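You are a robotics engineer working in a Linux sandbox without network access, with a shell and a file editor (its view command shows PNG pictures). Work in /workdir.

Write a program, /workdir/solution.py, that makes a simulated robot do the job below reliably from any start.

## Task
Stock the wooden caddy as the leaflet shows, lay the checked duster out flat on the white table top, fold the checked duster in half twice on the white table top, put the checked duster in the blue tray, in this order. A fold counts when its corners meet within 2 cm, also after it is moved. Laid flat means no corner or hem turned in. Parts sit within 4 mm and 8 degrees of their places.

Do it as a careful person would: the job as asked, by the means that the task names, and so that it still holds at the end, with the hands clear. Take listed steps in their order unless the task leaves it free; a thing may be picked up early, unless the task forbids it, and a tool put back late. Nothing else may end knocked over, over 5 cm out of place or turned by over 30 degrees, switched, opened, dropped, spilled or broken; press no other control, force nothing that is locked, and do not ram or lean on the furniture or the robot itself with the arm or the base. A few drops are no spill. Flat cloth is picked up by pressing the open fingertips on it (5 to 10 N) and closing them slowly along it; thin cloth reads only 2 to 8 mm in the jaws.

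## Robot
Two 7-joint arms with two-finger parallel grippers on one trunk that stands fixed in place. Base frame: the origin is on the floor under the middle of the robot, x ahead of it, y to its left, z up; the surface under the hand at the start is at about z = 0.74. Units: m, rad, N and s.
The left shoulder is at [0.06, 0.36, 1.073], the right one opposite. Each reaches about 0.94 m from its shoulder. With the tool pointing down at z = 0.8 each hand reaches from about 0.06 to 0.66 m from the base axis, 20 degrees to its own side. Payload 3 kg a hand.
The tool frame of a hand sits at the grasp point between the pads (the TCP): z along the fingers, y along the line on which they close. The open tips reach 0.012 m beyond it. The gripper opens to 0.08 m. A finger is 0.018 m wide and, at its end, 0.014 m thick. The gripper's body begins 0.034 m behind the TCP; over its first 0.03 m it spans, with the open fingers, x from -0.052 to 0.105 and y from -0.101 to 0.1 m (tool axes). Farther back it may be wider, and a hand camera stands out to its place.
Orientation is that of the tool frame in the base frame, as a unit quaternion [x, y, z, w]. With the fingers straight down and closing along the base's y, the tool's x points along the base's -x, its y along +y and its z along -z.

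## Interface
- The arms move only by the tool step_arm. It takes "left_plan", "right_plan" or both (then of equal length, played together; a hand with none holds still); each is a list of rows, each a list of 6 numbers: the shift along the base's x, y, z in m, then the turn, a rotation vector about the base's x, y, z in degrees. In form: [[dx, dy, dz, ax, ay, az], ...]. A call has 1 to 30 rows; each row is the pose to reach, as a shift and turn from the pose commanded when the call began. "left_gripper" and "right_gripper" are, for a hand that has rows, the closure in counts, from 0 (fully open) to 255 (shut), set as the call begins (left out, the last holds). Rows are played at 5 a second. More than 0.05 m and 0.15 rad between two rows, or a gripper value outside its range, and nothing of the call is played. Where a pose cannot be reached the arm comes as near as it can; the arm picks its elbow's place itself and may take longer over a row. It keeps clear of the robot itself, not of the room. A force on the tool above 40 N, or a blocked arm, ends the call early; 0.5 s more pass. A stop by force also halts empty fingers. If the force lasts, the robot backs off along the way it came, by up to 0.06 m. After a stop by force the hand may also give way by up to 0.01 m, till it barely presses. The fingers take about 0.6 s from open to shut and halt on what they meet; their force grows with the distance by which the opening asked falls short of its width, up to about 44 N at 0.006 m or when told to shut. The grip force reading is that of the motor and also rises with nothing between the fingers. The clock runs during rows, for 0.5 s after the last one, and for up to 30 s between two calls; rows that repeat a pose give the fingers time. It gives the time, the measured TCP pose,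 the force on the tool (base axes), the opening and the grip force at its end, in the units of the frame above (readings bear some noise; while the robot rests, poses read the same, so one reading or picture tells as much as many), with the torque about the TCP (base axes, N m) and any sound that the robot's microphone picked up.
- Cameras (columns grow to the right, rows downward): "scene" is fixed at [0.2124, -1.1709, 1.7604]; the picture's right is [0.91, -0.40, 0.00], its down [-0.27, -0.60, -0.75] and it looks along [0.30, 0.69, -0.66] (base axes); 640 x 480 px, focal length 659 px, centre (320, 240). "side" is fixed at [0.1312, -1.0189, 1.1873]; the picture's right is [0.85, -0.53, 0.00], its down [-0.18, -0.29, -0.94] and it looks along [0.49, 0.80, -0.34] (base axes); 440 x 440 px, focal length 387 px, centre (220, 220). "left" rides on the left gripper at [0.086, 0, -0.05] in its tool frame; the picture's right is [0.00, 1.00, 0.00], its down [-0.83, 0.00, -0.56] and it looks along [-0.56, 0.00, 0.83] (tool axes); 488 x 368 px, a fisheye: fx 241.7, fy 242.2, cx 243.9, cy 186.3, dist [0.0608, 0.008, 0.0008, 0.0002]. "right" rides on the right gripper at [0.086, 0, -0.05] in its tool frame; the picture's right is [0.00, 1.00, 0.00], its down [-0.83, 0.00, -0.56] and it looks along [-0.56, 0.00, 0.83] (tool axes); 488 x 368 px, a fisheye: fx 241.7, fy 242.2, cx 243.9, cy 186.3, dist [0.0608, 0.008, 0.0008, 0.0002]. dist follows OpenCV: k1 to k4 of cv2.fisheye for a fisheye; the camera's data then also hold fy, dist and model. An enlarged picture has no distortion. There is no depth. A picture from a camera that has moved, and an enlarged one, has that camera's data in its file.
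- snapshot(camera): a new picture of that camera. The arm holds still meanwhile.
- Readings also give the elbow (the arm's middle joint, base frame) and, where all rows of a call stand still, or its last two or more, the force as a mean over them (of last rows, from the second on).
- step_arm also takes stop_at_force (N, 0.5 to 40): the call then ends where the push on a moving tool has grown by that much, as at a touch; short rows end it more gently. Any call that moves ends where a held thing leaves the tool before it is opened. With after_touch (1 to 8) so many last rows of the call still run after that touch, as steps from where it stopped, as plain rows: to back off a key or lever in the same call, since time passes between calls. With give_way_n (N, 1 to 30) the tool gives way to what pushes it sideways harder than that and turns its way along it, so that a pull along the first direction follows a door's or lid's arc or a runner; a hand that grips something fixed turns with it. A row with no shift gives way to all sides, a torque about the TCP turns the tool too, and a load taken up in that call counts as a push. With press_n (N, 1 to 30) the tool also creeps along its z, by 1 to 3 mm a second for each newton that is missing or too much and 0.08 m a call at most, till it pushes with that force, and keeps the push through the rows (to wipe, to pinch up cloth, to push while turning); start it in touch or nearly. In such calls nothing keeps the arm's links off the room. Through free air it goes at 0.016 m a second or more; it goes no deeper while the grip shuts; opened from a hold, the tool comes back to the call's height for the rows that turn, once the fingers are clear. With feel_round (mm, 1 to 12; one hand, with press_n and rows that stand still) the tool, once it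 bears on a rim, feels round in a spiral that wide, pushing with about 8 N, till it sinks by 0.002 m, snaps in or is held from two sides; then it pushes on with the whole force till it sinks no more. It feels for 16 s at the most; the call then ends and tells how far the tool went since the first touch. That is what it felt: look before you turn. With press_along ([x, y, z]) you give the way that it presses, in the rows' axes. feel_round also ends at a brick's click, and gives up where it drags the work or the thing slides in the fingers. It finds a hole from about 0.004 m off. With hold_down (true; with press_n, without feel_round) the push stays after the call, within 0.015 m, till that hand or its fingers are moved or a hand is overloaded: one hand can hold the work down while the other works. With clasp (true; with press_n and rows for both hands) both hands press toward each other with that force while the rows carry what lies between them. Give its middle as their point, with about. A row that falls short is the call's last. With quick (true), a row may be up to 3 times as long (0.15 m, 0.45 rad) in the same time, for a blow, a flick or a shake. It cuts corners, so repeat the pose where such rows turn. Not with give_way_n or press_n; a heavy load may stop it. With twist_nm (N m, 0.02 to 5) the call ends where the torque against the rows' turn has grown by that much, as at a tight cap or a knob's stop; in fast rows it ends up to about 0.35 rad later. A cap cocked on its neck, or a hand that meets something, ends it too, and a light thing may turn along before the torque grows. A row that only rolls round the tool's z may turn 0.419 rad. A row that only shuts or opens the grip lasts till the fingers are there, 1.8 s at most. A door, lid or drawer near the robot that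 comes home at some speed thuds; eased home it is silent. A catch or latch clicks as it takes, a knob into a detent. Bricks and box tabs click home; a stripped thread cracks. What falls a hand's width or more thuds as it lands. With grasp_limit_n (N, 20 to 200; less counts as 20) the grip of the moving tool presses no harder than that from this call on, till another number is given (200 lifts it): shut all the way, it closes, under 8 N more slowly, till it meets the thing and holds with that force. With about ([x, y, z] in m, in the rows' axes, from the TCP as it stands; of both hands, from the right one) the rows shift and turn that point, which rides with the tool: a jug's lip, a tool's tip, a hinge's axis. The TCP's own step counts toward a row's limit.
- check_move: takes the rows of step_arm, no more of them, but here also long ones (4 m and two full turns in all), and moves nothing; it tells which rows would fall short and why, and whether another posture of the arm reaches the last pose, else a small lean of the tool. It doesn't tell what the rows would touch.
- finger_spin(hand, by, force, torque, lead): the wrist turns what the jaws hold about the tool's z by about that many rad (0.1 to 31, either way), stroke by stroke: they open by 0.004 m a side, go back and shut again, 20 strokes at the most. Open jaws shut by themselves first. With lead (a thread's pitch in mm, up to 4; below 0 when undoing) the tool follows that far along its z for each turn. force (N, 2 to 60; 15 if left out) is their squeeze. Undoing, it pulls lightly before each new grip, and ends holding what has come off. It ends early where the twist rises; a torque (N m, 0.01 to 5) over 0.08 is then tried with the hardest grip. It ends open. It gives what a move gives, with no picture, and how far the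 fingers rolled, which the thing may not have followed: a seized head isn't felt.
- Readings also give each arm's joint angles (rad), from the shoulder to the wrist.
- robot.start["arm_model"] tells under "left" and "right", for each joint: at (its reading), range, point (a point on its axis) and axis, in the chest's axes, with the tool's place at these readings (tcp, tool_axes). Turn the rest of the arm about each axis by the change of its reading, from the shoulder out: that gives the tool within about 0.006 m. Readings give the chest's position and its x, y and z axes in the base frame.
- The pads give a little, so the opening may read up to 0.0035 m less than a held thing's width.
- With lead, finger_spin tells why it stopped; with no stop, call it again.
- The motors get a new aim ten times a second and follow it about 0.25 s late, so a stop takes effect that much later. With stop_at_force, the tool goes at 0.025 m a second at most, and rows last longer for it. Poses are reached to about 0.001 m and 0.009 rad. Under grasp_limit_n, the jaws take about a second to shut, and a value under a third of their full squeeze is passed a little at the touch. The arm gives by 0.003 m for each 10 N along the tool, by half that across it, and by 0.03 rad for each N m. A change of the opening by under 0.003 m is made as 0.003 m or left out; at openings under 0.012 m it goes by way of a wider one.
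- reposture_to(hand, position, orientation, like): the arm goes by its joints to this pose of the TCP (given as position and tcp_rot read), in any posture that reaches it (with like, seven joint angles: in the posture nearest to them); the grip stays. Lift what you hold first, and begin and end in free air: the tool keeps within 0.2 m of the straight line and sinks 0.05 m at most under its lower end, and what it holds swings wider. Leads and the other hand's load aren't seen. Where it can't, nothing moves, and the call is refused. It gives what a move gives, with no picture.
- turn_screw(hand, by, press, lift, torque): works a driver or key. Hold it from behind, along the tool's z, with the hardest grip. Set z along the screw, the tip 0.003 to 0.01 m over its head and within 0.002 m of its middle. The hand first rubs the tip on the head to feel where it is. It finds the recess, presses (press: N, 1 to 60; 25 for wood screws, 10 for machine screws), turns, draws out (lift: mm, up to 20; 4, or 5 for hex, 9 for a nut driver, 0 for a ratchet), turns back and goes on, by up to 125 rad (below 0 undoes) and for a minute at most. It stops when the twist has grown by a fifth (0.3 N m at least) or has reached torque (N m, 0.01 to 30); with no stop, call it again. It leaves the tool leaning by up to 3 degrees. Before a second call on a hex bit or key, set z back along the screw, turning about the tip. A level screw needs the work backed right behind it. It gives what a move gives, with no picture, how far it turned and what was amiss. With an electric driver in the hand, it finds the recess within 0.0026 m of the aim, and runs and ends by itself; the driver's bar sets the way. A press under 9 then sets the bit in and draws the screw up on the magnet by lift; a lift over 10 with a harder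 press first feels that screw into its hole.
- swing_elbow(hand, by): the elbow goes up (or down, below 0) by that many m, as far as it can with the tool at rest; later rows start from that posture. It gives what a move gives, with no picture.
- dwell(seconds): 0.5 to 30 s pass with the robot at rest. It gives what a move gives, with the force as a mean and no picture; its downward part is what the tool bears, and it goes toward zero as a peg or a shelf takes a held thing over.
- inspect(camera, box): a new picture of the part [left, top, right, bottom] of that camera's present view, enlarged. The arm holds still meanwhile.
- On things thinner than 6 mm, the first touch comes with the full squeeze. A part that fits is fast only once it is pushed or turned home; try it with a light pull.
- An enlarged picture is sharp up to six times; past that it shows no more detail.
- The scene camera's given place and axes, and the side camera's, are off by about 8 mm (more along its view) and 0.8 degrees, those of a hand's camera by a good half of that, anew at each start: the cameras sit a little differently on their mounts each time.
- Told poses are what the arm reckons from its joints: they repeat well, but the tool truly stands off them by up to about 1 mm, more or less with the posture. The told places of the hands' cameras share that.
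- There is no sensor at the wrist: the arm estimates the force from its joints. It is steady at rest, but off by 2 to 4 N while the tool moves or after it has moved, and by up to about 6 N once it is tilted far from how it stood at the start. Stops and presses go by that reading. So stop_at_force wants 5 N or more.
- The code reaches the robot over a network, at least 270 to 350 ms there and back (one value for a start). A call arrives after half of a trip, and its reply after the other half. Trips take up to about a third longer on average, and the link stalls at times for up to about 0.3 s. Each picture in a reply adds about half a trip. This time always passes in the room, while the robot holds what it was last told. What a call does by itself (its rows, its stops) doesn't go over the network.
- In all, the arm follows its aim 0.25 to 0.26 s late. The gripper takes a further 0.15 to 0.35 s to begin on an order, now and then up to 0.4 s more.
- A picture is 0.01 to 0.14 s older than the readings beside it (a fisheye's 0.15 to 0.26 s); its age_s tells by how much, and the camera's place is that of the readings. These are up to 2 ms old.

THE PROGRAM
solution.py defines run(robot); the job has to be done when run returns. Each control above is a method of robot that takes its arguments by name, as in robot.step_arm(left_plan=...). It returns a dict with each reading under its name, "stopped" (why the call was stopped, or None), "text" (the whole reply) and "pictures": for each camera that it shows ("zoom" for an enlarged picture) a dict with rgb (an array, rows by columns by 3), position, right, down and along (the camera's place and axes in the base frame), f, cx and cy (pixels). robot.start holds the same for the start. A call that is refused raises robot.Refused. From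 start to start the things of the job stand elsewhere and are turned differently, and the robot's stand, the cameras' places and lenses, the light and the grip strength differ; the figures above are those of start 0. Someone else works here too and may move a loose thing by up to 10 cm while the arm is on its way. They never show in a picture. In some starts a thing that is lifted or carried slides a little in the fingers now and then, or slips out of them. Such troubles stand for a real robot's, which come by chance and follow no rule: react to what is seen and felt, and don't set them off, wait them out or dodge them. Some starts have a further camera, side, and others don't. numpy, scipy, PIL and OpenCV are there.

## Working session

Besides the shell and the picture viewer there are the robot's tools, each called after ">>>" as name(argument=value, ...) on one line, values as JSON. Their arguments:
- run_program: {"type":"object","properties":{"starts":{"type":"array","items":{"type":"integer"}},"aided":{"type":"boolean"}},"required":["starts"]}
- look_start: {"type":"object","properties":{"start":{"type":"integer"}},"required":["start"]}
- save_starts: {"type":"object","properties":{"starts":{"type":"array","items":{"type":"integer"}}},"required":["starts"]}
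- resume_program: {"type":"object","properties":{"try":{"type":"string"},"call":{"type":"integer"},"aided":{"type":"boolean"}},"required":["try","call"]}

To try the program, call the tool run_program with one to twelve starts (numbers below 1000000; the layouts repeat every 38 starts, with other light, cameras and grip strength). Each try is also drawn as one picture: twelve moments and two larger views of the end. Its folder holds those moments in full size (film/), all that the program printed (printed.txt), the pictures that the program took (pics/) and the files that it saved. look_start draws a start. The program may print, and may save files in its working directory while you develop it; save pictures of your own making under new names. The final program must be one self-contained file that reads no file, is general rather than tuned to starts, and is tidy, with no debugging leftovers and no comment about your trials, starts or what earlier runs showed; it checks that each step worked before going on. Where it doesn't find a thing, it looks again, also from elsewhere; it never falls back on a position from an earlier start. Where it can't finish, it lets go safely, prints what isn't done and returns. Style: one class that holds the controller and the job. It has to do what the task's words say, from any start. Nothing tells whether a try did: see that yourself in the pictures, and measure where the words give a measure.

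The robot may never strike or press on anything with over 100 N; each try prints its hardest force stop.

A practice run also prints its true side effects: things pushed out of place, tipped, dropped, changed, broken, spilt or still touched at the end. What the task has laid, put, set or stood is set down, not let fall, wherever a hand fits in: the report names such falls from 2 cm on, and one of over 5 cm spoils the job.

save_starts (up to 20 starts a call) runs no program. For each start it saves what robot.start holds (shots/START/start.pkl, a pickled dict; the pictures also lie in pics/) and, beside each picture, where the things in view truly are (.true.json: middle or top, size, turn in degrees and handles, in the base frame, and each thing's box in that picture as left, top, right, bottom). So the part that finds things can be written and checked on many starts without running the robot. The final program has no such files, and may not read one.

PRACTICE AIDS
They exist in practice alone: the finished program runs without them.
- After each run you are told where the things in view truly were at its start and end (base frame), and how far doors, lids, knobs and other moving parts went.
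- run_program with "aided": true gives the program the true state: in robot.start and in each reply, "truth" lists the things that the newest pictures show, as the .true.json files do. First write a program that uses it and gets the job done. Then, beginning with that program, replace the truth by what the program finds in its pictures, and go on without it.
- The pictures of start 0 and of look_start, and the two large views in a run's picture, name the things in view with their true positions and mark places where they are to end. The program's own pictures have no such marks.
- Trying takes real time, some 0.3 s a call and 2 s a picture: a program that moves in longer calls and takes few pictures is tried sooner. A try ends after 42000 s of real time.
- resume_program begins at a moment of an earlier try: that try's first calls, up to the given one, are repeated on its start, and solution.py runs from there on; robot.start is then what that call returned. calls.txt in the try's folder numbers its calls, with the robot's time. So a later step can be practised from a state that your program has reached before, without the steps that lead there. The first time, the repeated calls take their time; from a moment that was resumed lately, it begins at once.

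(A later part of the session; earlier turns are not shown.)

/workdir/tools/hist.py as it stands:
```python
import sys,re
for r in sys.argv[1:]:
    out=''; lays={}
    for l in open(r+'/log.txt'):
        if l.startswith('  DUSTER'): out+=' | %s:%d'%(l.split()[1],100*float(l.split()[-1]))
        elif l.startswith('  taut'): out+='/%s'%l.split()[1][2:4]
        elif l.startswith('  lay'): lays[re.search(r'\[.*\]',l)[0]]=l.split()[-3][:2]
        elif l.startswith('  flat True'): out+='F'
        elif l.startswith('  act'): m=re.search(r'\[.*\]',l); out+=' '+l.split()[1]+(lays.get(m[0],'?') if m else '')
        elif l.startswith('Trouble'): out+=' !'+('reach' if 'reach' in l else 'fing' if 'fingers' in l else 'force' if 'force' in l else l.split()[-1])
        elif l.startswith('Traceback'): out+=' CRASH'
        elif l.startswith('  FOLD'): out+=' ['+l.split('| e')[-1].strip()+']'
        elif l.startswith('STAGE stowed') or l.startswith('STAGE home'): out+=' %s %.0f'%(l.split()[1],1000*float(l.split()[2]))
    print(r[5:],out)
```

```bash
cd /workdir; python3 tools/hist.py runs/078_*; grep -H HEMSPAN runs/078_*/log.txt
```

```text
078_start12  | 1:18 tr | 2:44 H1.6in !fing | 3:44 H1.1in/44 | 4:56 H0.9in/34 | 5:47 H1.0in/44 | 6:42 H0.9in !fing | 7:27 H0.7in/29 | 8:54 H2.2in !fing | 9:53 H1.9in/19 | 10:60 H1.4in/15 | 11:49 H1.5on !fing | 12:49 H1.0in/17 | 13:85 H2.3in !fing | 14:85 H1.9in/31 | 15:96
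078_start13  | 1:15 tr | 2:47 H0.8in/40 | 3:55 H0.9in/36 | 4:89 W3.1ou/35 | 5:82 sl | 6:98 W3.0ou !fing | 7:89 W3.1ou/35 | 8:77 sl | 9:99 W3.0ou !fing | 10:87 sl | 11:92 W3.1ou !fing | 12:88 W3.1ou/34 | 13:81 sl | 14:100 W3.0ou !fing | 15:82
078_start14  | 1:20 H1.0in/32 !reach | 2:36 H1.2in/44 | 3:56 H1.3in/16 | 4:87 H2.3in !fing | 5:87 H2.2in/23 | 6:82 W3.0ou/34 | 7:81 sl | 8:100F [-1,0 0,0 max 314] | 9:50 [-1,-9 -3,8 max 260] | 10:37 !meet | 11:37 H0.9in !fing | 12:38 H0.6in !fing | 13:37 H0.9on/27 | 14:32 H1.3in/17 | 15:45
078_start15  !one CRASH CRASH
078_start16  | 1:20 tr | 2:43 H1.1on/43 | 3:52 H0.9on/34 | 4:35 H1.2on/46 | 5:54 H0.9in/34 | 6:41 H1.2on/43 | 7:53 H1.3in/17 | 8:62 H2.2in/30 | 9:85 W3.1ou/35 | 10:76 sl | 11:100 sl | 12:99F [-16,22 0,4 max 320] | 13:51 [-19,-15 13,-3 max 35] | 14:26 | 15:26
078_start17  | 1:16 H1.0in/32 | 2:42 H0.9in/35 | 3:45 H2.1in !fing | 4:25 H0.8in/25 | 5:51 H1.6in/18 | 6:62 H1.5in/17 | 7:62 W2.6ou/25 | 8:85 sl | 9:100 W3.1ou !fing | 10:98F [1,8 -1,4 max 322] | 11:51 [3,0 15,-7 max 24] | 12:26 | 13:26 H2.0in !one | 14:27 H1.4in/16 | 15:40
078_start18  !one CRASH CRASH
078_start19  !one !one | 1:17 tr | 2:28 H1.1in/46 | 3:54 H1.3in/16 | 4:85 W2.8ou/25 | 5:85 sl | 6:100F [5,14 -9,16 max 330] | 7:51 [0,2 16,6 max 264] | 8:37 !meet | 9:37 H0.9in/31 | 10:70 H2.5in/30 | 11:90 W3.1ou/35 | 12:81 sl | 13:99F [-1,4 0,4 max 321] | 14:51 [32,-17 4,-5 max 44] | 15:28 !meet | 16:28
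078_start20  !one !one !one | 1:19 tr | 2:40 H1.1in/42 | 3:55 H2.0in/24 | 4:80 W2.8ou/25 | 5:85 sl | 6:100F [-1,-2 -1,-5 max 319] | 7:51 [-15,12 -4,7 max 22] | 8:26 | 9:26 H2.0in/16 | 10:30 tr | 11:55 H1.0in/48 | 12:53 H2.1in !fing | 13:54 H2.2in/22 | 14:64 H2.2in !fing | 15:64
078_start21  !one !one !fing !fing !fing !fing !fing !fing !fing !fing !fing !one CRASH CRASH
078_start22  !fing | 1:27 tr | 2:37 H1.2in/46 | 3:43 H1.0in/33 | 4:78 W3.1ou/34 | 5:77 sl | 6:99F [-1,11 -1,11 max 327] | 7:51 [-1,-2 2,4 max 259] | 8:36 !meet | 9:36 H0.8in/29 | 10:25 tr | 11:37 H0.9in/35 | 12:44 H1.0in/37 | 13:56 W2.9ou/34 | 14:75 sl | 15:100
078_start23  !fing !one | 1:17 H1.0on/33 | 2:47 H0.7on/28 | 3:79 W3.1ou/35 | 4:66 sl | 5:99 sl | 6:90 H1.6on !one | 7:89 H0.9on/33 | 8:56 H2.2on/31 | 9:83 W3.0ou !fing | 10:17 H0.9on/33 | 11:28 H0.9on/16 | 12:30 H1.0on/34 | 13:45 H2.4on/31 | 14:79 W2.6ou/25 | 15:81
runs/078_start12/log.txt:HEMSPAN 0.031
runs/078_start13/log.txt:HEMSPAN 0.031
runs/078_start14/log.txt:HEMSPAN 0.031
runs/078_start15/log.txt:HEMSPAN 0.042
runs/078_start16/log.txt:HEMSPAN 0.042
runs/078_start17/log.txt:HEMSPAN 0.031
runs/078_start18/log.txt:HEMSPAN 0.031
runs/078_start19/log.txt:HEMSPAN 0.042
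runs/078_start20/log.txt:HEMSPAN 0.031
runs/078_start21/log.txt:HEMSPAN 0.042
runs/078_start22/log.txt:HEMSPAN 0.042
runs/078_start23/log.txt:HEMSPAN 0.031
```

```bash
cd /workdir; cat src/f_stock.py
```

```text
    # ------------------------------------------------------------ stocking the caddy

    def plan_handling(self, hand, held, parts, spins, without=None, gaps=(0.0,)):
        """Plan the way straight down from carrying height to where a part rests as one of parts.

        held is the part's pose in the tool frame, spins are the turns about its axis to choose from.
        Where the hand does not fit, the way may end short by one of gaps.
        """
        choices = []
        for part in parts:
            lift = max(CARRY_Z - hull_of(part, 0.0)[:, 2].min(), 0.05)
            for spin, short in grid(spins, gaps):
                low = pose_of(part) @ upright((0, 0, 0), spin) @ np.linalg.inv(held)
                if low[2, 2] < -0.5:
                    choices.append((150 * short + 3 * abs(low[2, 1]),
                                    [shifted(low, up) for up in (lift, short + 0.03, short)]))
        obstacles = [*self.obstacles(without), block(self.table, TABLE_HALF, TABLE_Z - 0.001)]
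        return self.plan({hand: choices}, 2 * part.shape.radius + JAW_PLAY, 0.002, obstacles) if choices else None

    def plan_seating(self, hand, held, step):
        """Plan the way of a held part down into its seat."""
        gaps = (0.0, 0.006, 0.011, 0.015) if step.shape is ROLL else (0.0, 0.005)
        return self.plan_handling(hand, held, [step._replace(spot=to_base(self.caddy, step.spot))], SPINS, gaps=gaps)

    def plan_standing(self, hand, held, step):
        """Plan the way of a held part down to stand on a free spot."""
        return self.plan_handling(hand, held, [step._replace(spot=self.free_spot())], SPINS, gaps=(0.0, 0.017))

    def plan_laying(self, hand, held, step):
        """Plan the way of a held part down to lie on a free spot, end on to the table's edge."""
        middle = self.free_spot() + [0, 0, step.shape.radius]
        parts = [step._replace(spot=middle - axis * step.shape.height / 2, axis=axis)
                 for axis in circle([0, 0, 0], 1, 24) if axis[:2] @ heading(self.table[2]) < -0.9]
        return self.plan_handling(hand, held, parts, (0.0, np.pi))

    def free_spot(self):
        """A spot of the table with room about it, in easy reach of both hands."""
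        spots = self.on_table(np.arange(-0.26, 0.1, 0.02), np.arange(-0.5, 0.6, 0.02), [0.0])[:, :2]
        inland = 0.7 * (TABLE_HALF - np.abs(to_local(self.table, spots))).min(1)
        room = np.min([inland, *(side_gap(obstacle, spots) for obstacle in self.obstacles())], 0)
        strain = sum(np.maximum(np.abs(length(spots - self.arms[hand]["points"][0, :2]) - 0.55) - 0.1, 0) for hand in HANDS)
        return at_height(spots[np.argmax(np.minimum(room, 0.15) - 0.3 * strain)], TABLE_Z)

    def plan_pick(self, part, step):
        """Plan to take a part so that it can be seated or, failing that, be set down for a better grip.

        Gives the plan, the part's pose in the tool frame, and the planner for putting it down.
        """
        shape, grips, picks = part.shape, [], {}
        if stands(part):
            ends = (self.plan_seating, self.plan_standing)
            for lean in (0.0, 0.25, -0.25, 0.38, 0.5, -0.5, 0.62, -0.62, 0.75):
                grips.append((2 * abs(lean), tool_pose([0, 0, shape.grip], 0.0, (lean, 0.0))))
        else:
            ends = (self.plan_standing, self.plan_laying)
            for lean in np.outer([0.0, 0.3, 0.6, 0.7, 0.8, 1.57, 2.35, 2.45, 2.55], [1, -1]).ravel()[1:]:
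                along = shape.height / 2 + 0.6 * np.cos(lean) * (shape.grip - shape.height / 2)
                grips.append((abs(abs(lean) - np.arccos(np.clip(part.axis[2], -1, 1))),
                              tool_pose([0, 0, along], 0.0, (lean, 0.0))))
        versions = [part, flipped(part)] if shape.bore and not stands(part) else [part]
        for end in ends:
            best, least = None, np.inf
            for key, ((cost, grip), hand) in enumerate(itertools.product(grips, HANDS)):
                cost, held = cost + length(part.spot[:2] - self.arms[hand]["points"][0, :2]), np.linalg.inv(grip)
                if cost < least and key not in picks:
                    picks[key] = self.plan_handling(hand, held, versions, SPINS, without=part)
                put = cost < least and picks[key] and end(hand, held, step)
                if put and cost + picks[key][hand]["cost"] + put[hand]["cost"] < least:
                    best, least = (picks[key], held, end), cost + picks[key][hand]["cost"] + put[hand]["cost"]
            if best:
                return best
        raise RuntimeError("no hand can get at it")

    def locate(self, step, mishap):
        """A loose part of the sort that a step needs. After a mishap it is sought about that spot first."""
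        known = [part for part in self.loose if part[:2] == step[:2]]
        if known and mishap is None:
            return min(known, key=lambda part: (stands(part), length(part.spot - self.free_spot())))
        for offset in (None, 0.0, 0.06, -0.06) if mishap is not None else (0.0, 0.06, -0.06):
            if offset is None:
                views = [view for view in [self.look_at(mishap, 0.3, slant=0.2)] if view is not None]
                for view in views:
                    self.follow_caddy(view)
            else:
                views = self.survey(offset)
                self.take_stock(views)
                self.loose = [part for part in self.loose if part[:2] != step[:2]]
            for spot in self.stray_spots(views, step.colour) if views else ():
                part = self.examine(step, spot)
                if part is not None:
                    self.loose = [other for other in self.loose if length(middle_of(other) - middle_of(part)) > 0.03]
                    self.loose.append(part)
                    self.find_parts(views)
                    return part
        raise RuntimeError("it was not found")

    def holds(self, hand, shape):
        """Whether the jaws stand as wide as a part."""
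        return abs(self.opening(hand) - 2 * shape.radius + 0.003) < 0.0065

    def pick_part(self, part, plan, held, sure=False):
        """Take up a part as planned. Gives its pose in the tool frame, or None if it seems to have been moved."""
        (hand, way), = plan.items()
        self.take_up(plan)
        if not sure:
            self.find_parts([self.look(hand)])
        shifts = [now.spot - part.spot for now in self.loose if now[:2] == part[:2]]
        if not shifts or length(shifts).min() > 0.005:
            return None
        top, near, low = (shifted(pose, level=min(shifts, key=length)) for pose in way["path"])
        self.move({hand: [top, near]}, opening=2 * part.shape.radius + JAW_PLAY)
        self.loose = [other for other in self.loose if length(middle_of(other) - middle_of(part)) > 0.012]
        if self.move({hand: [low]}, step=0.005, stop_at_force=8):
            raise RuntimeError("the fingers met something on the way down")
        self.set_jaws([hand], 0.0, grasp_limit_n=30)
        if not self.holds(hand, part.shape):
            self.release(hand, part.shape)
            raise RuntimeError("the fingers did not close on it")
        held = np.linalg.inv(self.pose(hand)) @ low @ held
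        held[1, 3] = 0.0
        shell = [circle([0, 0, up], part.shape.radius - 0.007, 8) for up in (0.007, part.shape.height - 0.007)]
        self.load[hand] = np.insert(transform(held, np.vstack(shell)), 3, 0.009, 1)
        self.move({hand: [near, top]}, step=0.025)
        return held

    def follow_caddy(self, view):
        """The caddy's exact pose in a view that shows it, also if it has been moved; else None."""
        pose = self.fit_caddy(view)
        if pose is None:
            nearby = self.caddy + grid(*[np.arange(-0.12, 0.13, 0.015)] * 2, np.arange(-0.75, 0.8, 0.15))
            pose = self.fit_caddy(view) if self.find_caddy([view], nearby) else None
        return pose

    def held_pose(self, view, shape, held):
        """The pose of a held part in the tool frame, as the camera of that hand sees it; it may have slid."""
        whole, expected = dict(view, image=view["whole"]), view["tool"] @ held
        steady, share = self.fit_part(whole, shape, expected, (0.002, 0.002, 0, 0, 0, 0))
        slid, slid_share = self.fit_part(whole, shape, expected, (0.004, 0.002, 0.004, 0, 0.1, 0), (14, 10, 6, 4, 2))
        print("  held", (np.linalg.inv(expected) @ steady)[:2, 3] * 1000, round(share, 2), (np.linalg.inv(expected) @ slid)[:3, 3] * 1000, np.degrees(slid[:2, 2]), round(slid_share, 2))
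        return np.linalg.inv(view["tool"]) @ (slid if slid_share > max(share + 0.25, 0.55) else steady)

    def insert(self, hand, held, seat, mouth, short):
        """Lower a held part through the mouth of its seat, feeling for it if need be. Tells whether it went in."""
        for _ in range(3):
            miss = at_height(seat, mouth + 0.004) - (self.pose(hand) @ held)[:3, 3]
            if length(miss[:2]) < 0.001 and abs(miss[2]) < 0.003:
                break
            self.move({hand: [shifted(self.aim[hand], up, miss) for up in (0.0, miss[2])]}, 0.025, settle=1)
        for again in (False, True):
            if again and (self.pose(hand) @ held)[2, 3] > mouth - 0.003:
                self.move({hand: [self.aim[hand]]}, settle=2, press_n=8, feel_round=4, press_along=[0, 0, -1])
            sink = (self.pose(hand) @ held)[2, 3] - seat[2] - short
            self.move({hand: [shifted(self.aim[hand], -sink)]}, 0.005, stop_at_force=7 + 7 * again)
            print("  left", ((self.pose(hand) @ held)[:3, 3] - seat) * 1000, short)
            if (self.pose(hand) @ held)[2, 3] < seat[2] + short + 0.005:
                return True
        return False

    def carry(self, hand, shape, plan):
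        """Carry a held part to the start of a plan."""
        if plan is None:
            raise RuntimeError("the hand cannot put it there")
        self.take_up(plan)
        if not self.holds(hand, shape):
            raise RuntimeError("it slipped from the fingers")

    def seat_part(self, hand, held, step):
        """Set a held part in its seat, let go, and see that it sits there."""
        for attempt in range(4):
            plan, planned = self.plan_seating(hand, held, step), to_base(self.caddy, step.spot)
            self.carry(hand, step.shape, plan)
            view, before = self.look(hand), held
            self.note_held(view, held, step)
            caddy, held = self.follow_caddy(view), self.held_pose(view, step.shape, held)
            if caddy is None and attempt % 2 == 0:
                self.take_stock(self.survey())
                continue
            caddy = upright([*self.caddy[:2], 0.0], self.caddy[2]) if caddy is None else caddy
            if length(transform(caddy, step.spot) - planned) < 0.008 and length(turn_between(before, held)) < 0.07:
                top, _, low = plan[hand]["path"]
                short = max((low @ before)[2, 3] - step.spot[2], 0.0)
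                if self.insert(hand, held, transform(caddy, step.spot), step.shape.mouth, short):
                    break
                self.move({hand: [shifted(self.aim[hand], top[2, 3] - self.aim[hand][2, 3])]}, 0.02)
        else:
            raise RuntimeError("it would not go into its seat")
        self.release(hand, step.shape)
        if not self.sits(self.look(hand), step):
            raise RuntimeError("it does not sit in its place")

    def sits(self, view, step):
        """Whether a view shows the top of a step's part just where it belongs."""
        self.fit_caddy(view)
        shape, seat = step.shape, upright(to_base(self.caddy, step.spot))
        strokes = np.vstack([rim([0, 0, shape.height], radius) for radius in (shape.radius, shape.bore) if radius])
        pose, share = fit_edges(view, strokes, seat, (0.002, 0.002, 0, 0, 0, 0))
        face = transform(pose, circle([0, 0, shape.height], shape.radius - 0.004))
        filled = np.nan_to_num(sample(view, face, tint(view["whole"], step.colour))).mean()
        print("  sits", (pose - seat)[:2, 3] * 1000, share, filled)
        return (share > 0.28 or shape is ROLL) and filled > 0.25 and length((pose - seat)[:2, 3]) < 0.0035

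    def set_down(self, hand, held, step, planner):
        """Set a held part down on the table, where the planner finds room."""
        plan = planner(hand, held, step)
        self.carry(hand, step.shape, plan)
        _, near, low = plan[hand]["path"]
        self.move({hand: [near, shifted(low, 0.012)]}, 0.025)
        self.move({hand: [shifted(low, -0.002)]}, 0.004, stop_at_force=6)
        self.release(hand, step.shape)
        rest = low @ held
        self.loose.append(step._replace(spot=rest[:3, 3], axis=rest[:3, 2]))

    def release(self, hand, shape):
        """Let go of a part and rise clear of it."""
        self.set_jaws([hand], 2 * shape.radius + JAW_PLAY)
        self.load[hand] = np.empty((0, 4))
        self.rise(hand)

    def rise(self, hand):
        """Take a hand straight up till it is over all the things on the table."""
        if self.aim[hand][2, 3] < CARRY_Z + 0.03:
            self.move({hand: [shifted(self.aim[hand], CARRY_Z + 0.04 - self.aim[hand][2, 3])]}, 0.03)

    def stock_part(self, step):
        """Bring a part into its seat: regrip it where need be, and seek it again after a mishap."""
        mishap, doubted = None, np.zeros(3)
        for _ in range(12):
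            part, hand = self.locate(step, mishap), None
            if part.axis[2] > 0.99 and length(part.spot - to_base(self.caddy, step.spot)) < 0.004:
                self.loose = [other for other in self.loose if other is not part]
                break
            plan, held, end = self.plan_pick(part, step)
            (hand,), mishap = plan, None
            print("  plan", hand, end.__name__, np.degrees(np.arccos(-held[2, 2])))
            try:
                held = self.pick_part(part, plan, held, sure=length(part.spot - doubted) < 0.005)
                if held is None:
                    doubted = part.spot
                    self.loose = [other for other in self.loose if length(other.spot - part.spot) > 0.003]
                    mishap = part.spot if self.missing(*step[:2]) > 0 else None
                elif step.shape is POT and stands(part) and self.opening(hand) < 2 * POT.rims[0][0] + 0.0005:
                    self.turn_over(hand, part)
                elif end == self.plan_seating:
                    self.seat_part(hand, held, step)
                    break
                else:
                    self.set_down(hand, held, step, end)
            except RuntimeError as trouble:
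                print(f"Trouble with the {step.colour} {step.shape.name}: {trouble}")
                self.note_trouble(step)
                if len(self.load[hand]) and self.holds(hand, step.shape):
                    self.rise(hand)
                    self.set_down(hand, held, step, self.plan_standing if end == self.plan_seating else end)
                else:
                    self.load[hand], mishap = np.empty((0, 4)), self.aim[hand][:3, 3]
                    self.rise(hand)
                    self.set_jaws([hand], FULL_OPEN)
        else:
            raise RuntimeError("it kept going astray")
        self.seated.append(step)

    def turn_over(self, hand, part):
        """Put back a pot whose slim end has shown that it stands on its lid, so that it can be turned."""
        self.move({hand: [shifted(self.aim[hand], TABLE_Z + POT.grip + 0.012 - self.aim[hand][2, 3])]}, 0.025)
        self.move({hand: [shifted(self.aim[hand], -0.014)]}, 0.004, stop_at_force=6)
        self.release(hand, POT)
        self.loose.append(flipped(part))
```

```bash
cd /workdir && cat src/e_parts.py
```

```text
    # ------------------------------------------------------------ seeing the caddy and its parts

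    def caddy_obstacles(self, without=None):
        """The caddy, the parts and the crumpled duster, which yields about the part left out, as obstacles.

        Till the caddy is found, the whole table counts as that high.
        """
        if self.caddy is None:
            return [block(self.table, TABLE_HALF, POST_Z)]
        heap = np.array(self.heap)
        for cloth in heap if without is not None else ():
            cloth[5] -= max(without.shape.radius + 0.012 - side_gap(cloth, middle_of(without)), 0)
        return [block(self.caddy, BOARD_HALF, BOARD_Z),
                block([*to_base(self.caddy, POST_XY), 0.0], (0, 0), POST_Z, POST_RADIUS),
                *(block([*to_base(self.caddy, part.spot)[:2], 0.0], (0, 0), PEG_Z, PEG_RADIUS)
                  for part in STOCK if part.shape is SPOOL),
                *(block_of(part) for part in self.loose + self.in_caddy() if part is not without), *heap]

    def in_caddy(self):
        """The parts that are seated, with their spots in the base frame."""
        return [part._replace(spot=to_base(self.caddy, part.spot)) for part in self.seated]

    def find_caddy(self, views, places):
        """Find the caddy by its pattern of colours, searching from places. Tells whether it was seen."""
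        marks = {"amber": [at_height(grid([-0.06, 0.0, 0.06], [-0.118, -0.06, 0.005, 0.063, 0.118]), BOARD_Z)]}
        for part in STOCK[:-3]:
            z = part.spot[2] + part.shape.height if part in self.seated else (part.spot[2] + BOARD_Z) / 2
            marks.setdefault(part.colour, []).append(circle([*part.spot[:2], z], 0.016 if part.shape.bore else 0.006, 6))
        layers = [(view, tint(view["image"], colour), np.vstack(points))
                  for colour, points in marks.items() for view in views if colour != "white"]

        def likeness(places, _):
            found = np.hstack([sample(view, to_base(places[:, None], points), image) for view, image, points in layers])
            return np.nansum(found, 1, keepdims=True) / np.maximum(np.isfinite(found).sum(1, keepdims=True), 35)

        place, marks = best_place(likeness, places, 0.016, 0.003, BOARD_HALF[1])
        self.contrast = marks
        if marks[0] > 0.5:
            self.caddy = place
        return marks[0] > 0.5

    def fit_caddy(self, view):
        """The caddy's exact pose in a view, or None if it is not seen about where it stood."""
        outline = along_sides(at_height(rectangle(BOARD_HALF), BOARD_Z))
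        strokes = [np.stack([outline[:-4], outline[4:]], 1), rim([*POST_XY, POST_Z], POST_RADIUS - 0.0025, 20)]
        for part in STOCK[:-3]:
            if part in self.seated:
                strokes.append(rim(np.add(part.spot, [0, 0, part.shape.height]), part.shape.radius))
            elif part.shape is SPOOL:
                strokes.append(rim(part.spot, DISC_RADIUS))
            else:
                strokes += [rim([*part.spot[:2], BOARD_Z], HOLE_RADIUS), rim([DOT_X, part.spot[1], BOARD_Z], DOT_RADIUS)]
        start = upright([*self.caddy[:2], 0.0], self.caddy[2])
        pose, share = fit_edges(view, np.vstack(strokes), start, (0.005, 0.005, 0, 0, 0, 0.05))
        self.share = share
        if share < 0.35:
            return None
        self.caddy = np.array([*pose[:2, 3], bearing(pose[:2, 0])])
        return pose

    def find_heap(self, views):
        """Find the crumpled duster, as the largest patch of reddish checks, and keep it as an obstacle."""
        spots = level_grid(self.table, 0.78, 0.004, TABLE_Z + 0.02)
        votes = []
        for view in views:
            vote = sample(view, spots, reddish(view["image"]) * ~self.on_leaflet(view))
            votes.append(np.where(unit(view["frame"][:3, 3] - spots)[..., 2] > 0.65, vote - 0.4, np.nan))
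        checks = (np.nansum(votes, 0) > 0) & within(self.table, TABLE_HALF, spots) & ~within(self.caddy, BOARD_HALF, spots)
        patches, count = ndimage.label(ndimage.binary_closing(checks, iterations=2))
        if count:
            patch = np.float32(spots[patches == 1 + np.bincount(patches.ravel())[1:].argmax(), :2])
            self.duster, way = line_through(patch)
            self.heap = [block([*middle, np.radians(turn)], np.array(sides) / 2 - 0.01, HEAP_Z, 0.016)
                         for middle, sides, turn in map(cv2.minAreaRect, np.array_split(patch[np.argsort(patch @ way)], 4))]

    def accounted_for(self, view, colour):
        """The pixels of a view where things already known may show a colour."""
        hulls = [hull_of(part) for part in self.loose + self.in_caddy() if colour in (part.colour, "white")]
        for part in STOCK:
            if part.colour == colour and part.shape is not ROLL:
                radius = DISC_RADIUS if part.shape is SPOOL else HOLE_RADIUS
                hulls.append(circle(to_base(self.caddy, [*part.spot[:2], BOARD_Z]), radius + 0.002))
            if part[:2] == (colour, POT):
                hulls.append(circle(to_base(self.caddy, [DOT_X, part.spot[1], BOARD_Z]), DOT_RADIUS + 0.002))
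        if colour == "amber":
            hulls += [hull_of_block(wood) for wood in self.caddy_obstacles()[:6]]
        if colour == "blue":
            hulls.append(hull_of_block(block(self.tray, TRAY_HALF, TABLE_Z + TRAY_HEIGHT), 0.005))
        if colour in ("red", "white"):
            hulls += map(hull_of_block, self.heap)
        beyond_table = colour in ("blue", "white") and ~within(self.table, TABLE_HALF - 0.006, ground(view))
        return covered(view, hulls) | beyond_table

    def on_leaflet(self, view):
        """The pixels of a view that the leaflet takes up."""
        return covered(view, [] if self.leaflet is None else [to_base(self.leaflet, along_sides(self.leaflet_card()))])

    def part_marks(self, view, raster, colour, shape):
        """How well a view bears out that a part's top lies at each point of a 2 mm raster; NaN if it cannot tell."""
        share = tint(view["image"], colour) * (colour == "white" or ~self.accounted_for(view, colour))
        layers = np.dstack([share, view["image"].max(-1), self.on_leaflet(view)])
        share, value, on_card = np.moveaxis(np.nan_to_num(sample(view, raster, layers), nan=-1.0), -1, 0)
        usable = (value >= 0) & (unit(view["frame"][:3, 3] - raster)[..., 2] > 0.55)
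        if self.leaflet is not None:
            usable &= (on_card <= 0) | (to_local(self.leaflet, raster)[..., 0] < 0.01)
        radius, bore = shape.radius / 0.002, shape.bore / 0.002
        face = (bore + 1 if bore else -1, radius - 1)
        light = np.maximum(ring_mean(value, *face), 1)
        if colour == "white":
            beyond = np.clip((ring_mean(value, radius + 1, radius + 3) / light - 0.8) / 0.3, 0, 1)
        else:
            beyond = ring_mean(share, radius + 1, radius + 3)
        if shape is SPOOL:
            middle = np.clip(1.5 * ring_mean(value, -1, bore - 1) / light - 0.6, 0, 1)
        else:
            middle = ring_mean(share, -1, bore - 1) if bore else np.abs(ring_mean(value, -1, 2) / light - 1)
        usable = ring_mean(np.float32(usable), -1, radius + 2) > 0.98
        usable &= within(self.table, TABLE_HALF - 0.005, raster) & ~within(self.caddy, BOARD_HALF, raster)
        return np.where(usable, ring_mean(share, *face) - 0.6 * beyond - 1.2 * middle, np.nan)

    def find_parts(self, views):
        """Bring the list of standing parts up to date, as far as views show the table."""
        eyes = np.array([view["frame"][:3, 3] for view in views])
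        reach = 1.4 * (eyes[:, 2:] - TABLE_Z) + 0.02
        low = np.clip((to_local(self.table, eyes) - reach).min(0), -TABLE_HALF - 0.05, TABLE_HALF - 0.1)
        high = np.clip((to_local(self.table, eyes) + reach).max(0), low + 0.1, TABLE_HALF + 0.03)
        spots = to_base(self.table, np.stack(np.meshgrid(*map(np.arange, low, high, (0.002, 0.002))), -1))
        for colour, shape in dict.fromkeys(part[:2] for part in STOCK):
            before = [part for part in self.loose if part[:2] == (colour, shape) and stands(part)]
            self.loose = [part for part in self.loose if part[:2] != (colour, shape) or not stands(part)]
            wanted = self.missing(colour, shape)
            if wanted <= 0:
                continue
            raster = at_height(spots, TABLE_Z + shape.height)
            marks = np.array([self.part_marks(view, raster, colour, shape) for view in views])
            weights = length(eyes[:, None, None] - raster) ** -6 * np.isfinite(marks)
            marks, seen = np.nansum(marks * weights, 0) / (weights.sum(0) + 1e-9), spots[weights.any(0)]
            found = []
            while len(found) < wanted and marks.max() > 0.6:
                peak = np.unravel_index(marks.argmax(), marks.shape)
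                pose, _ = self.fit_part(views[weights[(..., *peak)].argmax()], shape,
                                        upright(at_height(spots[peak], TABLE_Z)), (0.003, 0.003, 0, 0, 0, 0))
                self.marks = getattr(self, "marks", []) + [round(float(marks.max()), 2)]
                found.append(Part(colour, shape, pose[:3, 3]))
                marks[length(spots - spots[peak]) < 1.8 * shape.radius] = 0
            found += [part for part in before if (length(seen - part.spot[:2]) < 0.008).sum() < 45
                      and all(length(part.spot - new.spot) > 0.03 for new in found)]
            self.loose += found[:wanted]

    def missing(self, colour, shape):
        """How many parts of a sort are neither seated nor known to be anywhere else."""
        wanted, known = ([part[:2] for part in parts].count((colour, shape)) for parts in (STOCK, self.seated + self.loose))
        return wanted - known

    @staticmethod
    def fit_part(view, shape, pose, freedom, reaches=(4, 2.5, 2)):
        """The exact pose of a part whose foot is about at pose, and how well its edges bear that out."""
        eye = transform(np.linalg.inv(pose), view["frame"][:3, 3])
        foot = rim([0, 0, shape.rims[0][1]], shape.rims[0][0], 90)
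        strokes = [foot[unit(foot[:, 0, :2]) @ eye[:2] > shape.radius + 0.3 * length(eye[:2])],
                   rim([0, 0, shape.height], shape.radius, 60)]
        strokes += [rim([0, 0, shape.height], shape.bore, 20)] if shape.bore else []
        return fit_edges(view, np.vstack(strokes), pose, freedom, reaches)

    def stray_signs(self, view, colour, scale):
        """From 0 to 1 for each pixel: whether it shows a thing of a colour that is not accounted for.

        scale is the size in pixels of a spool's ridges, by which a white spool is told from the table.
        """
        image, known = view["image"], self.accounted_for(view, colour)
        signs = np.nan_to_num(tint(image, colour))
        if colour == "amber":
            known &= covered(view, map(hull_of, self.loose + self.in_caddy())) | (image[..., 2] > 0.38 * image[..., 0])
        if colour == "white":
            grey = np.log(view["whole"].mean(-1) + 20)
            detail = np.abs(cv2.GaussianBlur(grey, (0, 0), 0.2 * scale) - cv2.GaussianBlur(grey, (0, 0), 0.5 * scale))
            neutral = np.ptp(image, axis=-1) < 0.16 * image.max(-1) + 6
            among_neutral = ndimage.minimum_filter(neutral & ~known, round(2 * scale) | 1)
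            edges = np.uint8((detail > 0.02) & among_neutral)
            backdrop = covered(view, [to_base(place, along_sides(at_height(rectangle(half - 0.004), z)))
                                      for place, half, z in ((self.caddy, BOARD_HALF, BOARD_Z),
                                                             (self.tray, TRAY_HALF - 0.008, TABLE_Z))])
            signs = np.float32((cv2.morphologyEx(edges, cv2.MORPH_CLOSE, disc(round(4 * scale) // 2)) > 0) | (backdrop & neutral))
        return signs * ~(known | ndimage.maximum_filter(self.on_leaflet(view), round(3 * scale)))

    def stray_spots(self, views, colour):
        """The likeliest spots of a thing of a colour that is not accounted for, the best first."""
        spots = level_grid(self.table, 0.78, 0.004, TABLE_Z + 0.028)
        signs = []
        for view in views:
            layers = np.dstack([self.stray_signs(view, colour, 3), view["image"][..., 0]])
            sign, seen = np.moveaxis(sample(view, spots, layers), -1, 0)
            signs.append(np.where(np.isfinite(seen) & (unit(view["frame"][:3, 3] - spots)[..., 2] > 0.6), sign, np.nan))
        marks = ring_mean(np.nansum(signs, 0) / np.maximum(np.isfinite(signs).sum(0), 1), -1, 5)
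        marks *= within(self.table, TABLE_HALF, spots)
        found = []
        while len(found) < 2 and marks.max() > 0.25:
            found.append(spots[np.unravel_index(marks.argmax(), marks.shape)])
            print("  stray spot", found[-1], marks.max())
            marks[length(spots - found[-1]) < 0.05] = 0
        return found

    def silhouette(self, view, colour, spot):
        """Per pixel of an enlarged view: 1 on the stray part about a spot, -1 off it, 0 where it cannot be told."""
        scale = 0.004 * view["focal"][0] / length(spot - view["frame"][:3, 3])
        signs = ndimage.binary_opening(self.stray_signs(view, colour, scale) > 0.5, iterations=round(0.6 * scale))
        blobs, count = ndimage.label(ndimage.maximum_filter(signs, round(5 * scale)))
        inside = np.zeros(signs.shape, np.uint8)
        if count:
            signs &= blobs == np.bincount(blobs[signs]).argmax()
            cv2.fillConvexPoly(inside, cv2.convexHull(cv2.findNonZero(np.uint8(signs))), 1)
        in_front = [hull_of_block(thing) for thing in self.caddy_obstacles()[1:]
                    if length(thing[:2] - view["frame"][:2, 3]) < length(spot[:2] - view["frame"][:2, 3])]
        unsure = covered(view, in_front) | self.on_leaflet(view) | np.isnan(view["image"][..., 0])
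        return np.where(inside, 1.0, np.where(unsure | self.accounted_for(view, colour), -0.05, -1.0))

    def fit_stray(self, views, step, spot):
        """The part, in any attitude, whose outline best fits what enlarged views show about a spot, or None."""
        layers = [cv2.resize(self.silhouette(view, step.colour, spot), None, fx=0.25, fy=0.25,
                             interpolation=cv2.INTER_AREA) for view in views]

        def parts(guesses):
            axis = unit(guesses[..., 3:])
            return Part(step.colour, step.shape, guesses[..., :3] - axis * step.shape.height / 2, axis)

        def likeness(guesses):
            total, hulls = np.zeros(len(guesses)), hull_of(parts(guesses), 0.0)
            for view, layer in zip(views, layers):
                for k, outline in enumerate(np.int32(4 * project(view, hulls) - 6)):
                    mask = cv2.fillConvexPoly(np.zeros(layer.shape, np.uint8), cv2.convexHull(outline), 1, shift=4)
                    total[k] += layer[mask > 0].sum()
            return total / max(sum(layer[layer > 0].sum() for layer in layers), 1)

        chance = np.random.default_rng(0)
        axes = [(0, 0, 1), (0, 0, -1), *circle([0, 0, 0], 1, 12), *circle([0, 0, 1], 1, 6), *circle([0, 0, -1], 1, 6)]
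        guesses = np.hstack([np.tile(spot, (len(axes), 1)), 0.03 * unit(axes)])
        for spread in np.geomspace(0.008, 0.0003, 30):
            trials = guesses[:, None] + spread * chance.normal(size=(len(guesses), 20, 6)) * (np.arange(20) > 0)[:, None]
            marks = likeness(np.concatenate(trials)).reshape(len(guesses), -1)
            order = np.argsort(-marks.max(1))[:max(len(guesses) - 1, 4)]
            guesses = trials[order, marks.argmax(1)[order]]
        part = parts(guesses[0])
        print("  stray", middle_of(part), part.axis, marks.max(1)[order])
        if marks.max() < 0.65 or hull_of(part, 0.0)[:, 2].min() < TABLE_Z - 0.008:
            return None
        return flipped(part) if step.shape.bore and part.axis[2] < 0 else part

    def examine(self, step, spot):
        """Look closely from several sides at a stray part about a spot. Gives it as it lies, or None."""
        outward, views = bearing(spot[:2]), []
        for turn, slant in ((0.0, 0.15), (-1.1, 0.7), (0.9, 0.7)):
            view = self.look_at(spot, 0.21, yaw=outward + turn, slant=slant)
            if view is not None:
                views.append(self.enlarge(view, spot, 0.06))
        self.note_stray(views, step, spot)
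        part = self.fit_stray(views, step, spot) if len(views) > 1 else None
        if part is None or hull_of(part, 0.0)[:, 2].min() > TABLE_Z + 0.0035 or 0.15 < abs(part.axis[2]) < 0.98:
            return part
        axis = unit(part.axis * ([0, 0, 1] if abs(part.axis[2]) > 0.5 else [1, 1, 0]))
        middle = at_height(middle_of(part), TABLE_Z + (part.shape.height / 2 if axis[2] else part.shape.radius))
        return part._replace(spot=middle - axis * part.shape.height / 2, axis=axis)
```

```bash
cd /workdir && for s in 15 18; do echo == $s; grep -v '^#' runs/078_start$s/log.txt | grep -v '^    \|File' | cut -c1-220 | tail -22; done
```

```text
== 15
  stray spot [0.4981 0.4595 0.768 ] 0.8724120433204459
  STRAY TRUTH [([0.495, 0.466, 0.761], 90)]
  stray [0.5001 0.4667 0.7545] [ 0.2763 -0.8813 -0.3834] [0.8047 0.8044 0.8043 0.8043]
  stray spot [0.5101 0.4635 0.768 ] 0.809029962492192
  STRAY TRUTH [([0.495, 0.466, 0.761], 90)]
  stray [0.5014 0.4694 0.7539] [ 0.2669 -0.8826 -0.3871] [0.8119 0.8117 0.8114 0.8113]
  stray spot [0.5181 0.4395 0.768 ] 0.8365684709565538
  stray spot [0.8741 0.1755 0.768 ] 0.3956714253886887
  STRAY TRUTH [([0.495, 0.466, 0.761], 90)]
  stray [0.4994 0.4691 0.7527] [ 0.356  -0.8227 -0.4432] [0.8233 0.823  0.8229 0.8225]
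  STRAY TRUTH [([0.495, 0.466, 0.761], 90)]
  stray [0.9073 0.138  0.7678] [ 0.1083 -0.9822 -0.1532] [0.2167 0.2158 0.2123 0.2062]
  stray spot [0.5021 0.4595 0.768 ] 0.7433617536667299
  STRAY TRUTH [([0.495, 0.466, 0.761], 90)]
  stray [0.5017 0.4684 0.7533] [ 0.2792 -0.8706 -0.4052] [0.8162 0.8156 0.8148 0.8147]
Traceback (most recent call last):
RuntimeError: it was not found

The above exception was the direct cause of the following exception:

Traceback (most recent call last):
RuntimeError: the white spool: it was not found
== 18
  stray [0.3694 0.6308 0.7563] [-0.6423 -0.6833  0.3473] [0.8638 0.8634 0.8629 0.8622]
  STRAY TRUTH [([0.365, 0.629, 0.762], 0)]
  stray [0.3694 0.6325 0.7525] [ 0.6054  0.7722 -0.1926] [0.8169 0.8151 0.798  0.7797]
  stray spot [0.3689 0.6188 0.768 ] 0.9999999999999996
  stray spot [ 0.3689 -0.1892  0.768 ] 0.36403326623965104
  STRAY TRUTH [([0.365, 0.629, 0.762], 0)]
  stray [0.3693 0.6303 0.756 ] [-0.6467 -0.6864  0.3327] [0.8615 0.8611 0.8608 0.86  ]
  STRAY TRUTH [([0.365, 0.629, 0.762], 0)]
  stray [ 0.2591 -0.1805  0.7344] [-0.4735  0.8782  0.0669] [0. 0. 0. 0.]
  stray spot [0.3649 0.6348 0.768 ] 0.9999999999999996
  stray spot [0.3689 0.5828 0.768 ] 0.5293851368126969
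  STRAY TRUTH [([0.365, 0.629, 0.762], 0)]
  stray [0.3691 0.6299 0.7588] [ 0.6835  0.6502 -0.3317] [0.8615 0.8612 0.8603 0.8596]
  STRAY TRUTH [([0.365, 0.629, 0.762], 0)]
  stray [0.3696 0.6329 0.752 ] [ 0.5972  0.7443 -0.2991] [0.8472 0.8458 0.8447 0.8437]
Traceback (most recent call last):
RuntimeError: it was not found

The above exception was the direct cause of the following exception:

Traceback (most recent call last):
RuntimeError: the white spool: it was not found
```

```bash
cd /workdir && for s in 15 18; do echo == $s; n=$(grep -n 'Trouble' runs/078_start$s/log.txt | head -1 | cut -d: -f1); sed -n "$((n-14)),$((n+6))p" runs/078_start$s/log.txt | cut -c1-200; done; echo == 21;  grep -v '^#' runs/078_start21/log.txt | grep -v '^    \|File\|held\|  left\|sits' | cut -c1-170 | head -40; grep -H Trouble runs/078_start{19,20,22,23}/log.txt | grep -v 'laying\|meet'
```

```text
== 15
#80 146.8/148 step  l n1 p[0.8122, 0.3128, 0.7928] f[0.9, 1.5, -1.2] w0.055  
#81 148.5/149 step  l n3 p[0.8122, 0.3125, 0.8805] f[0.3, -0.3, -1.3] w0.055  
#82 148.5/149 snap left  
  sits [-0.6479  1.5429] 0.625 1.0
  plan left plan_seating 0.0
#83 152.5/152 repo  l n0 p[0.5488, 0.4187, 0.873] f[1.9, -0.3, -0.9] w0.055 dq 0.03 
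#84 152.5/152 snap left  
#85 154.9/154 step  l n3 p[0.5483, 0.4188, 0.8027] f[-3.2, 0.5, -2.6] w0.055  
#86 157.2/155 step  l n7 p[0.5485, 0.4187, 0.7724] f[0.9, 1.3, 2.1] w0.055  stop_at_force 
#87 159.2/156 step  l n1 p[0.5485, 0.4187, 0.7725] f[0.9, 1.3, 2.0] w0.0439  
  MOVED white sleeving spool [0.548, 0.418, 0.762] [0.547, 0.426, 0.774] -81.0 -93.0 tilt 47
#88 161.1/158 step  l n5 p[0.548, 0.4188, 0.8733] f[1.1, 1.0, -1.3] w0.0348  
  MOVED white sleeving spool [0.547, 0.426, 0.774] [0.495, 0.466, 0.761] -93.0 -55.0 tilt 90
#89 162.2/159 repo  l n0 p[0.548, 0.4187, 0.8724] f[1.0, 1.3, -1.3] w0.0 dq 1.16 stopped (left hand): the held thing left the tool; the commanded pose is now the measured one
Trouble with the white spool: stopped (left hand): the held thing left the tool; the commanded pose is now the measured one
#90 162.2/160 snap scene  
  TRUTH [([0.495, 0.466, 0.761], 90)]
#91 164.4/161 step  l n1 p[0.548, 0.4188, 0.8725] f[1.0, 1.4, -1.3] w0.0796  
#92 167.1/162 repo  l n0 p[0.5582, 0.4184, 0.9699] f[1.2, 2.0, -0.8] w0.0796 dq 0.08 
#93 167.1/163 snap left  
  stray spot [0.4981 0.4595 0.768 ] 0.8724120433204459
== 18
#78 134.8/138 step  l n4 p[0.5446, 0.2696, 0.8456] f[2.0, -0.5, -0.9] w0.0437  
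#79 138.3/143 step  l n12 p[0.5441, 0.2693, 0.7908] f[0.4, -0.6, 1.3] w0.0437  stop_at_force stopped in row 12 (left hand): the force on the tool changed by as much as was asked; the commanded pose no
  left [-0.7059 -0.0892  0.9647] 0.0
#80 139.7/145 step  l n1 p[0.5441, 0.2692, 0.7908] f[0.3, -0.4, 1.3] w0.0547  
#81 141.1/145 step  l n3 p[0.5441, 0.2696, 0.8796] f[0.4, 0.0, -0.2] w0.0547  
#82 141.1/146 snap left  
  sits [-0.4396 -0.3312] 0.6 1.0
  plan left plan_seating 14.323944878270593
#83 146.9/150 repo  l n0 p[0.3681, 0.628, 0.8732] f[1.8, -3.0, 0.4] w0.0547 dq 0.30 
#84 146.9/151 snap left  
#85 149.0/152 step  l n3 p[0.3682, 0.6277, 0.8036] f[1.5, -2.9, 0.4] w0.0547  
#86 151.2/153 step  l n7 p[0.3683, 0.6279, 0.773] f[0.6, -2.7, 0.1] w0.0547  stop_at_force 
#87 152.8/154 step  l n1 p[0.3685, 0.628, 0.7729] f[0.6, -2.5, 0.2] w0.0439  
#88 154.5/155 step  l n5 p[0.3675, 0.6277, 0.8522] f[-0.8, -2.7, -0.7] w0.0199  stopped in row 5 (left hand): the held thing left the tool; the commanded pose is now the measured one
Trouble with the white spool: stopped in row 5 (left hand): the held thing left the tool; the commanded pose is now the measured one
#89 154.5/156 snap scene  
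  TRUTH [([0.365, 0.629, 0.762], 0)]
#90 155.9/157 step  l n1 p[0.3672, 0.6272, 0.8797] f[-0.6, -0.6, -1.3] w0.0  
#91 157.6/157 step  l n1 p[0.3676, 0.6279, 0.88] f[-0.7, -1.6, -0.8] w0.0797  
#92 159.3/159 repo  l n0 p[0.3674, 0.6273, 0.9499] f[-0.5, -1.5, 0.4] w0.0797 dq 0.00 
#93 161.6/160 repo  l n0 p[0.319, 0.5698, 0.9941] f[1.5, -1.0, 0.8] w0.0797 dq 0.01 
== 21
HEMSPAN 0.042
  plan left plan_seating 14.323944878270593
  plan left plan_seating 0.0
  plan left plan_seating 0.0
  plan left plan_seating 0.0
  TRUTH [([0.477, 0.39, 0.762], 0)]
  stray spot [0.4795 0.3852 0.768 ] 0.9999999999999996
  STRAY TRUTH [([0.477, 0.39, 0.762], 0)]
  stray [0.4777 0.3894 0.7663] [-0.1    -0.168  -0.9807] [0.5877 0.5871 0.5868 0.5862]
  stray spot [0.4755 0.3892 0.768 ] 0.9999999999999996
  STRAY TRUTH [([0.477, 0.39, 0.762], 0)]
  stray [0.4778 0.3901 0.7642] [0.1407 0.1278 0.9818] [0.7168 0.7167 0.7166 0.7153]
  plan left plan_seating 0.0
  plan left plan_seating 14.323944878270593
  MOVED yellow terminal pot [0.724, 0.347, 0.786] [0.724, 0.348, 0.77] 148.0 148.0 tilt 0
  plan left plan_seating 0.0
  plan left plan_seating 0.0
  MOVED blue terminal pot [0.51, 0.268, 0.764] [0.527, 0.228, 0.758] -28.0 18.0 tilt 88
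  TRUTH [([0.527, 0.228, 0.758], 88)]
  stray spot [0.5275 0.2252 0.768 ] 0.6579253619725853
  STRAY TRUTH [([0.527, 0.228, 0.758], 88)]
  stray [0.527  0.2292 0.7569] [ 0.3455 -0.9384  0.0034] [0.9763 0.9747 0.9731 0.9649]
  plan left plan_standing 40.10704565915763
Trouble with the blue pot: the fingers met something on the way down
  TRUTH [([0.527, 0.228, 0.758], 88)]
  stray spot [0.5275 0.2252 0.768 ] 0.660897594562283
  STRAY TRUTH [([0.527, 0.228, 0.758], 88)]
  stray [0.5269 0.229  0.7575] [ 0.3412 -0.94    0.0065] [0.9722 0.9709 0.9705 0.9697]
  plan left plan_standing 40.10704565915763
Trouble with the blue pot: the fingers met something on the way down
  TRUTH [([0.527, 0.228, 0.758], 88)]
  stray spot [0.5275 0.2252 0.768 ] 0.6564912905704665
  STRAY TRUTH [([0.527, 0.228, 0.758], 88)]
  stray [0.5269 0.2294 0.7573] [ 0.3579 -0.9338 -0.005 ] [0.9759 0.9742 0.9732 0.9723]
  plan left plan_standing 40.10704565915763
Trouble with the blue pot: the fingers met something on the way down
  TRUTH [([0.527, 0.228, 0.758], 88)]
  stray spot [0.5275 0.2252 0.768 ] 0.6634953369811457
  STRAY TRUTH [([0.527, 0.228, 0.758], 88)]
  stray [0.5266 0.2292 0.7575] [ 0.3643 -0.9312 -0.0126] [0.9779 0.9777 0.9773 0.9763]
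runs/078_start19/log.txt:Trouble with the red spool: stopped (left hand): the held thing left the tool; the commanded pose is now the measured one
runs/078_start19/log.txt:Trouble with the amber tape roll: stopped in row 5 (left hand): the held thing left the tool; the commanded pose is now the measured one
runs/078_start20/log.txt:Trouble with the yellow spool: stopped (left hand): the held thing left the tool; the commanded pose is now the measured one
runs/078_start20/log.txt:Trouble with the blue pot: stopped in row 5 (left hand): the held thing left the tool; the commanded pose is now the measured one
runs/078_start20/log.txt:Trouble with the amber tape roll: stopped (left hand): the held thing left the tool; the commanded pose is now the measured one
runs/078_start22/log.txt:Trouble with the yellow pot: the fingers did not close on it
runs/078_start23/log.txt:Trouble with the green spool: the fingers did not close on it
runs/078_start23/log.txt:Trouble with the amber tape roll: stopped (left hand): the held thing left the tool; the commanded pose is now the measured one
```

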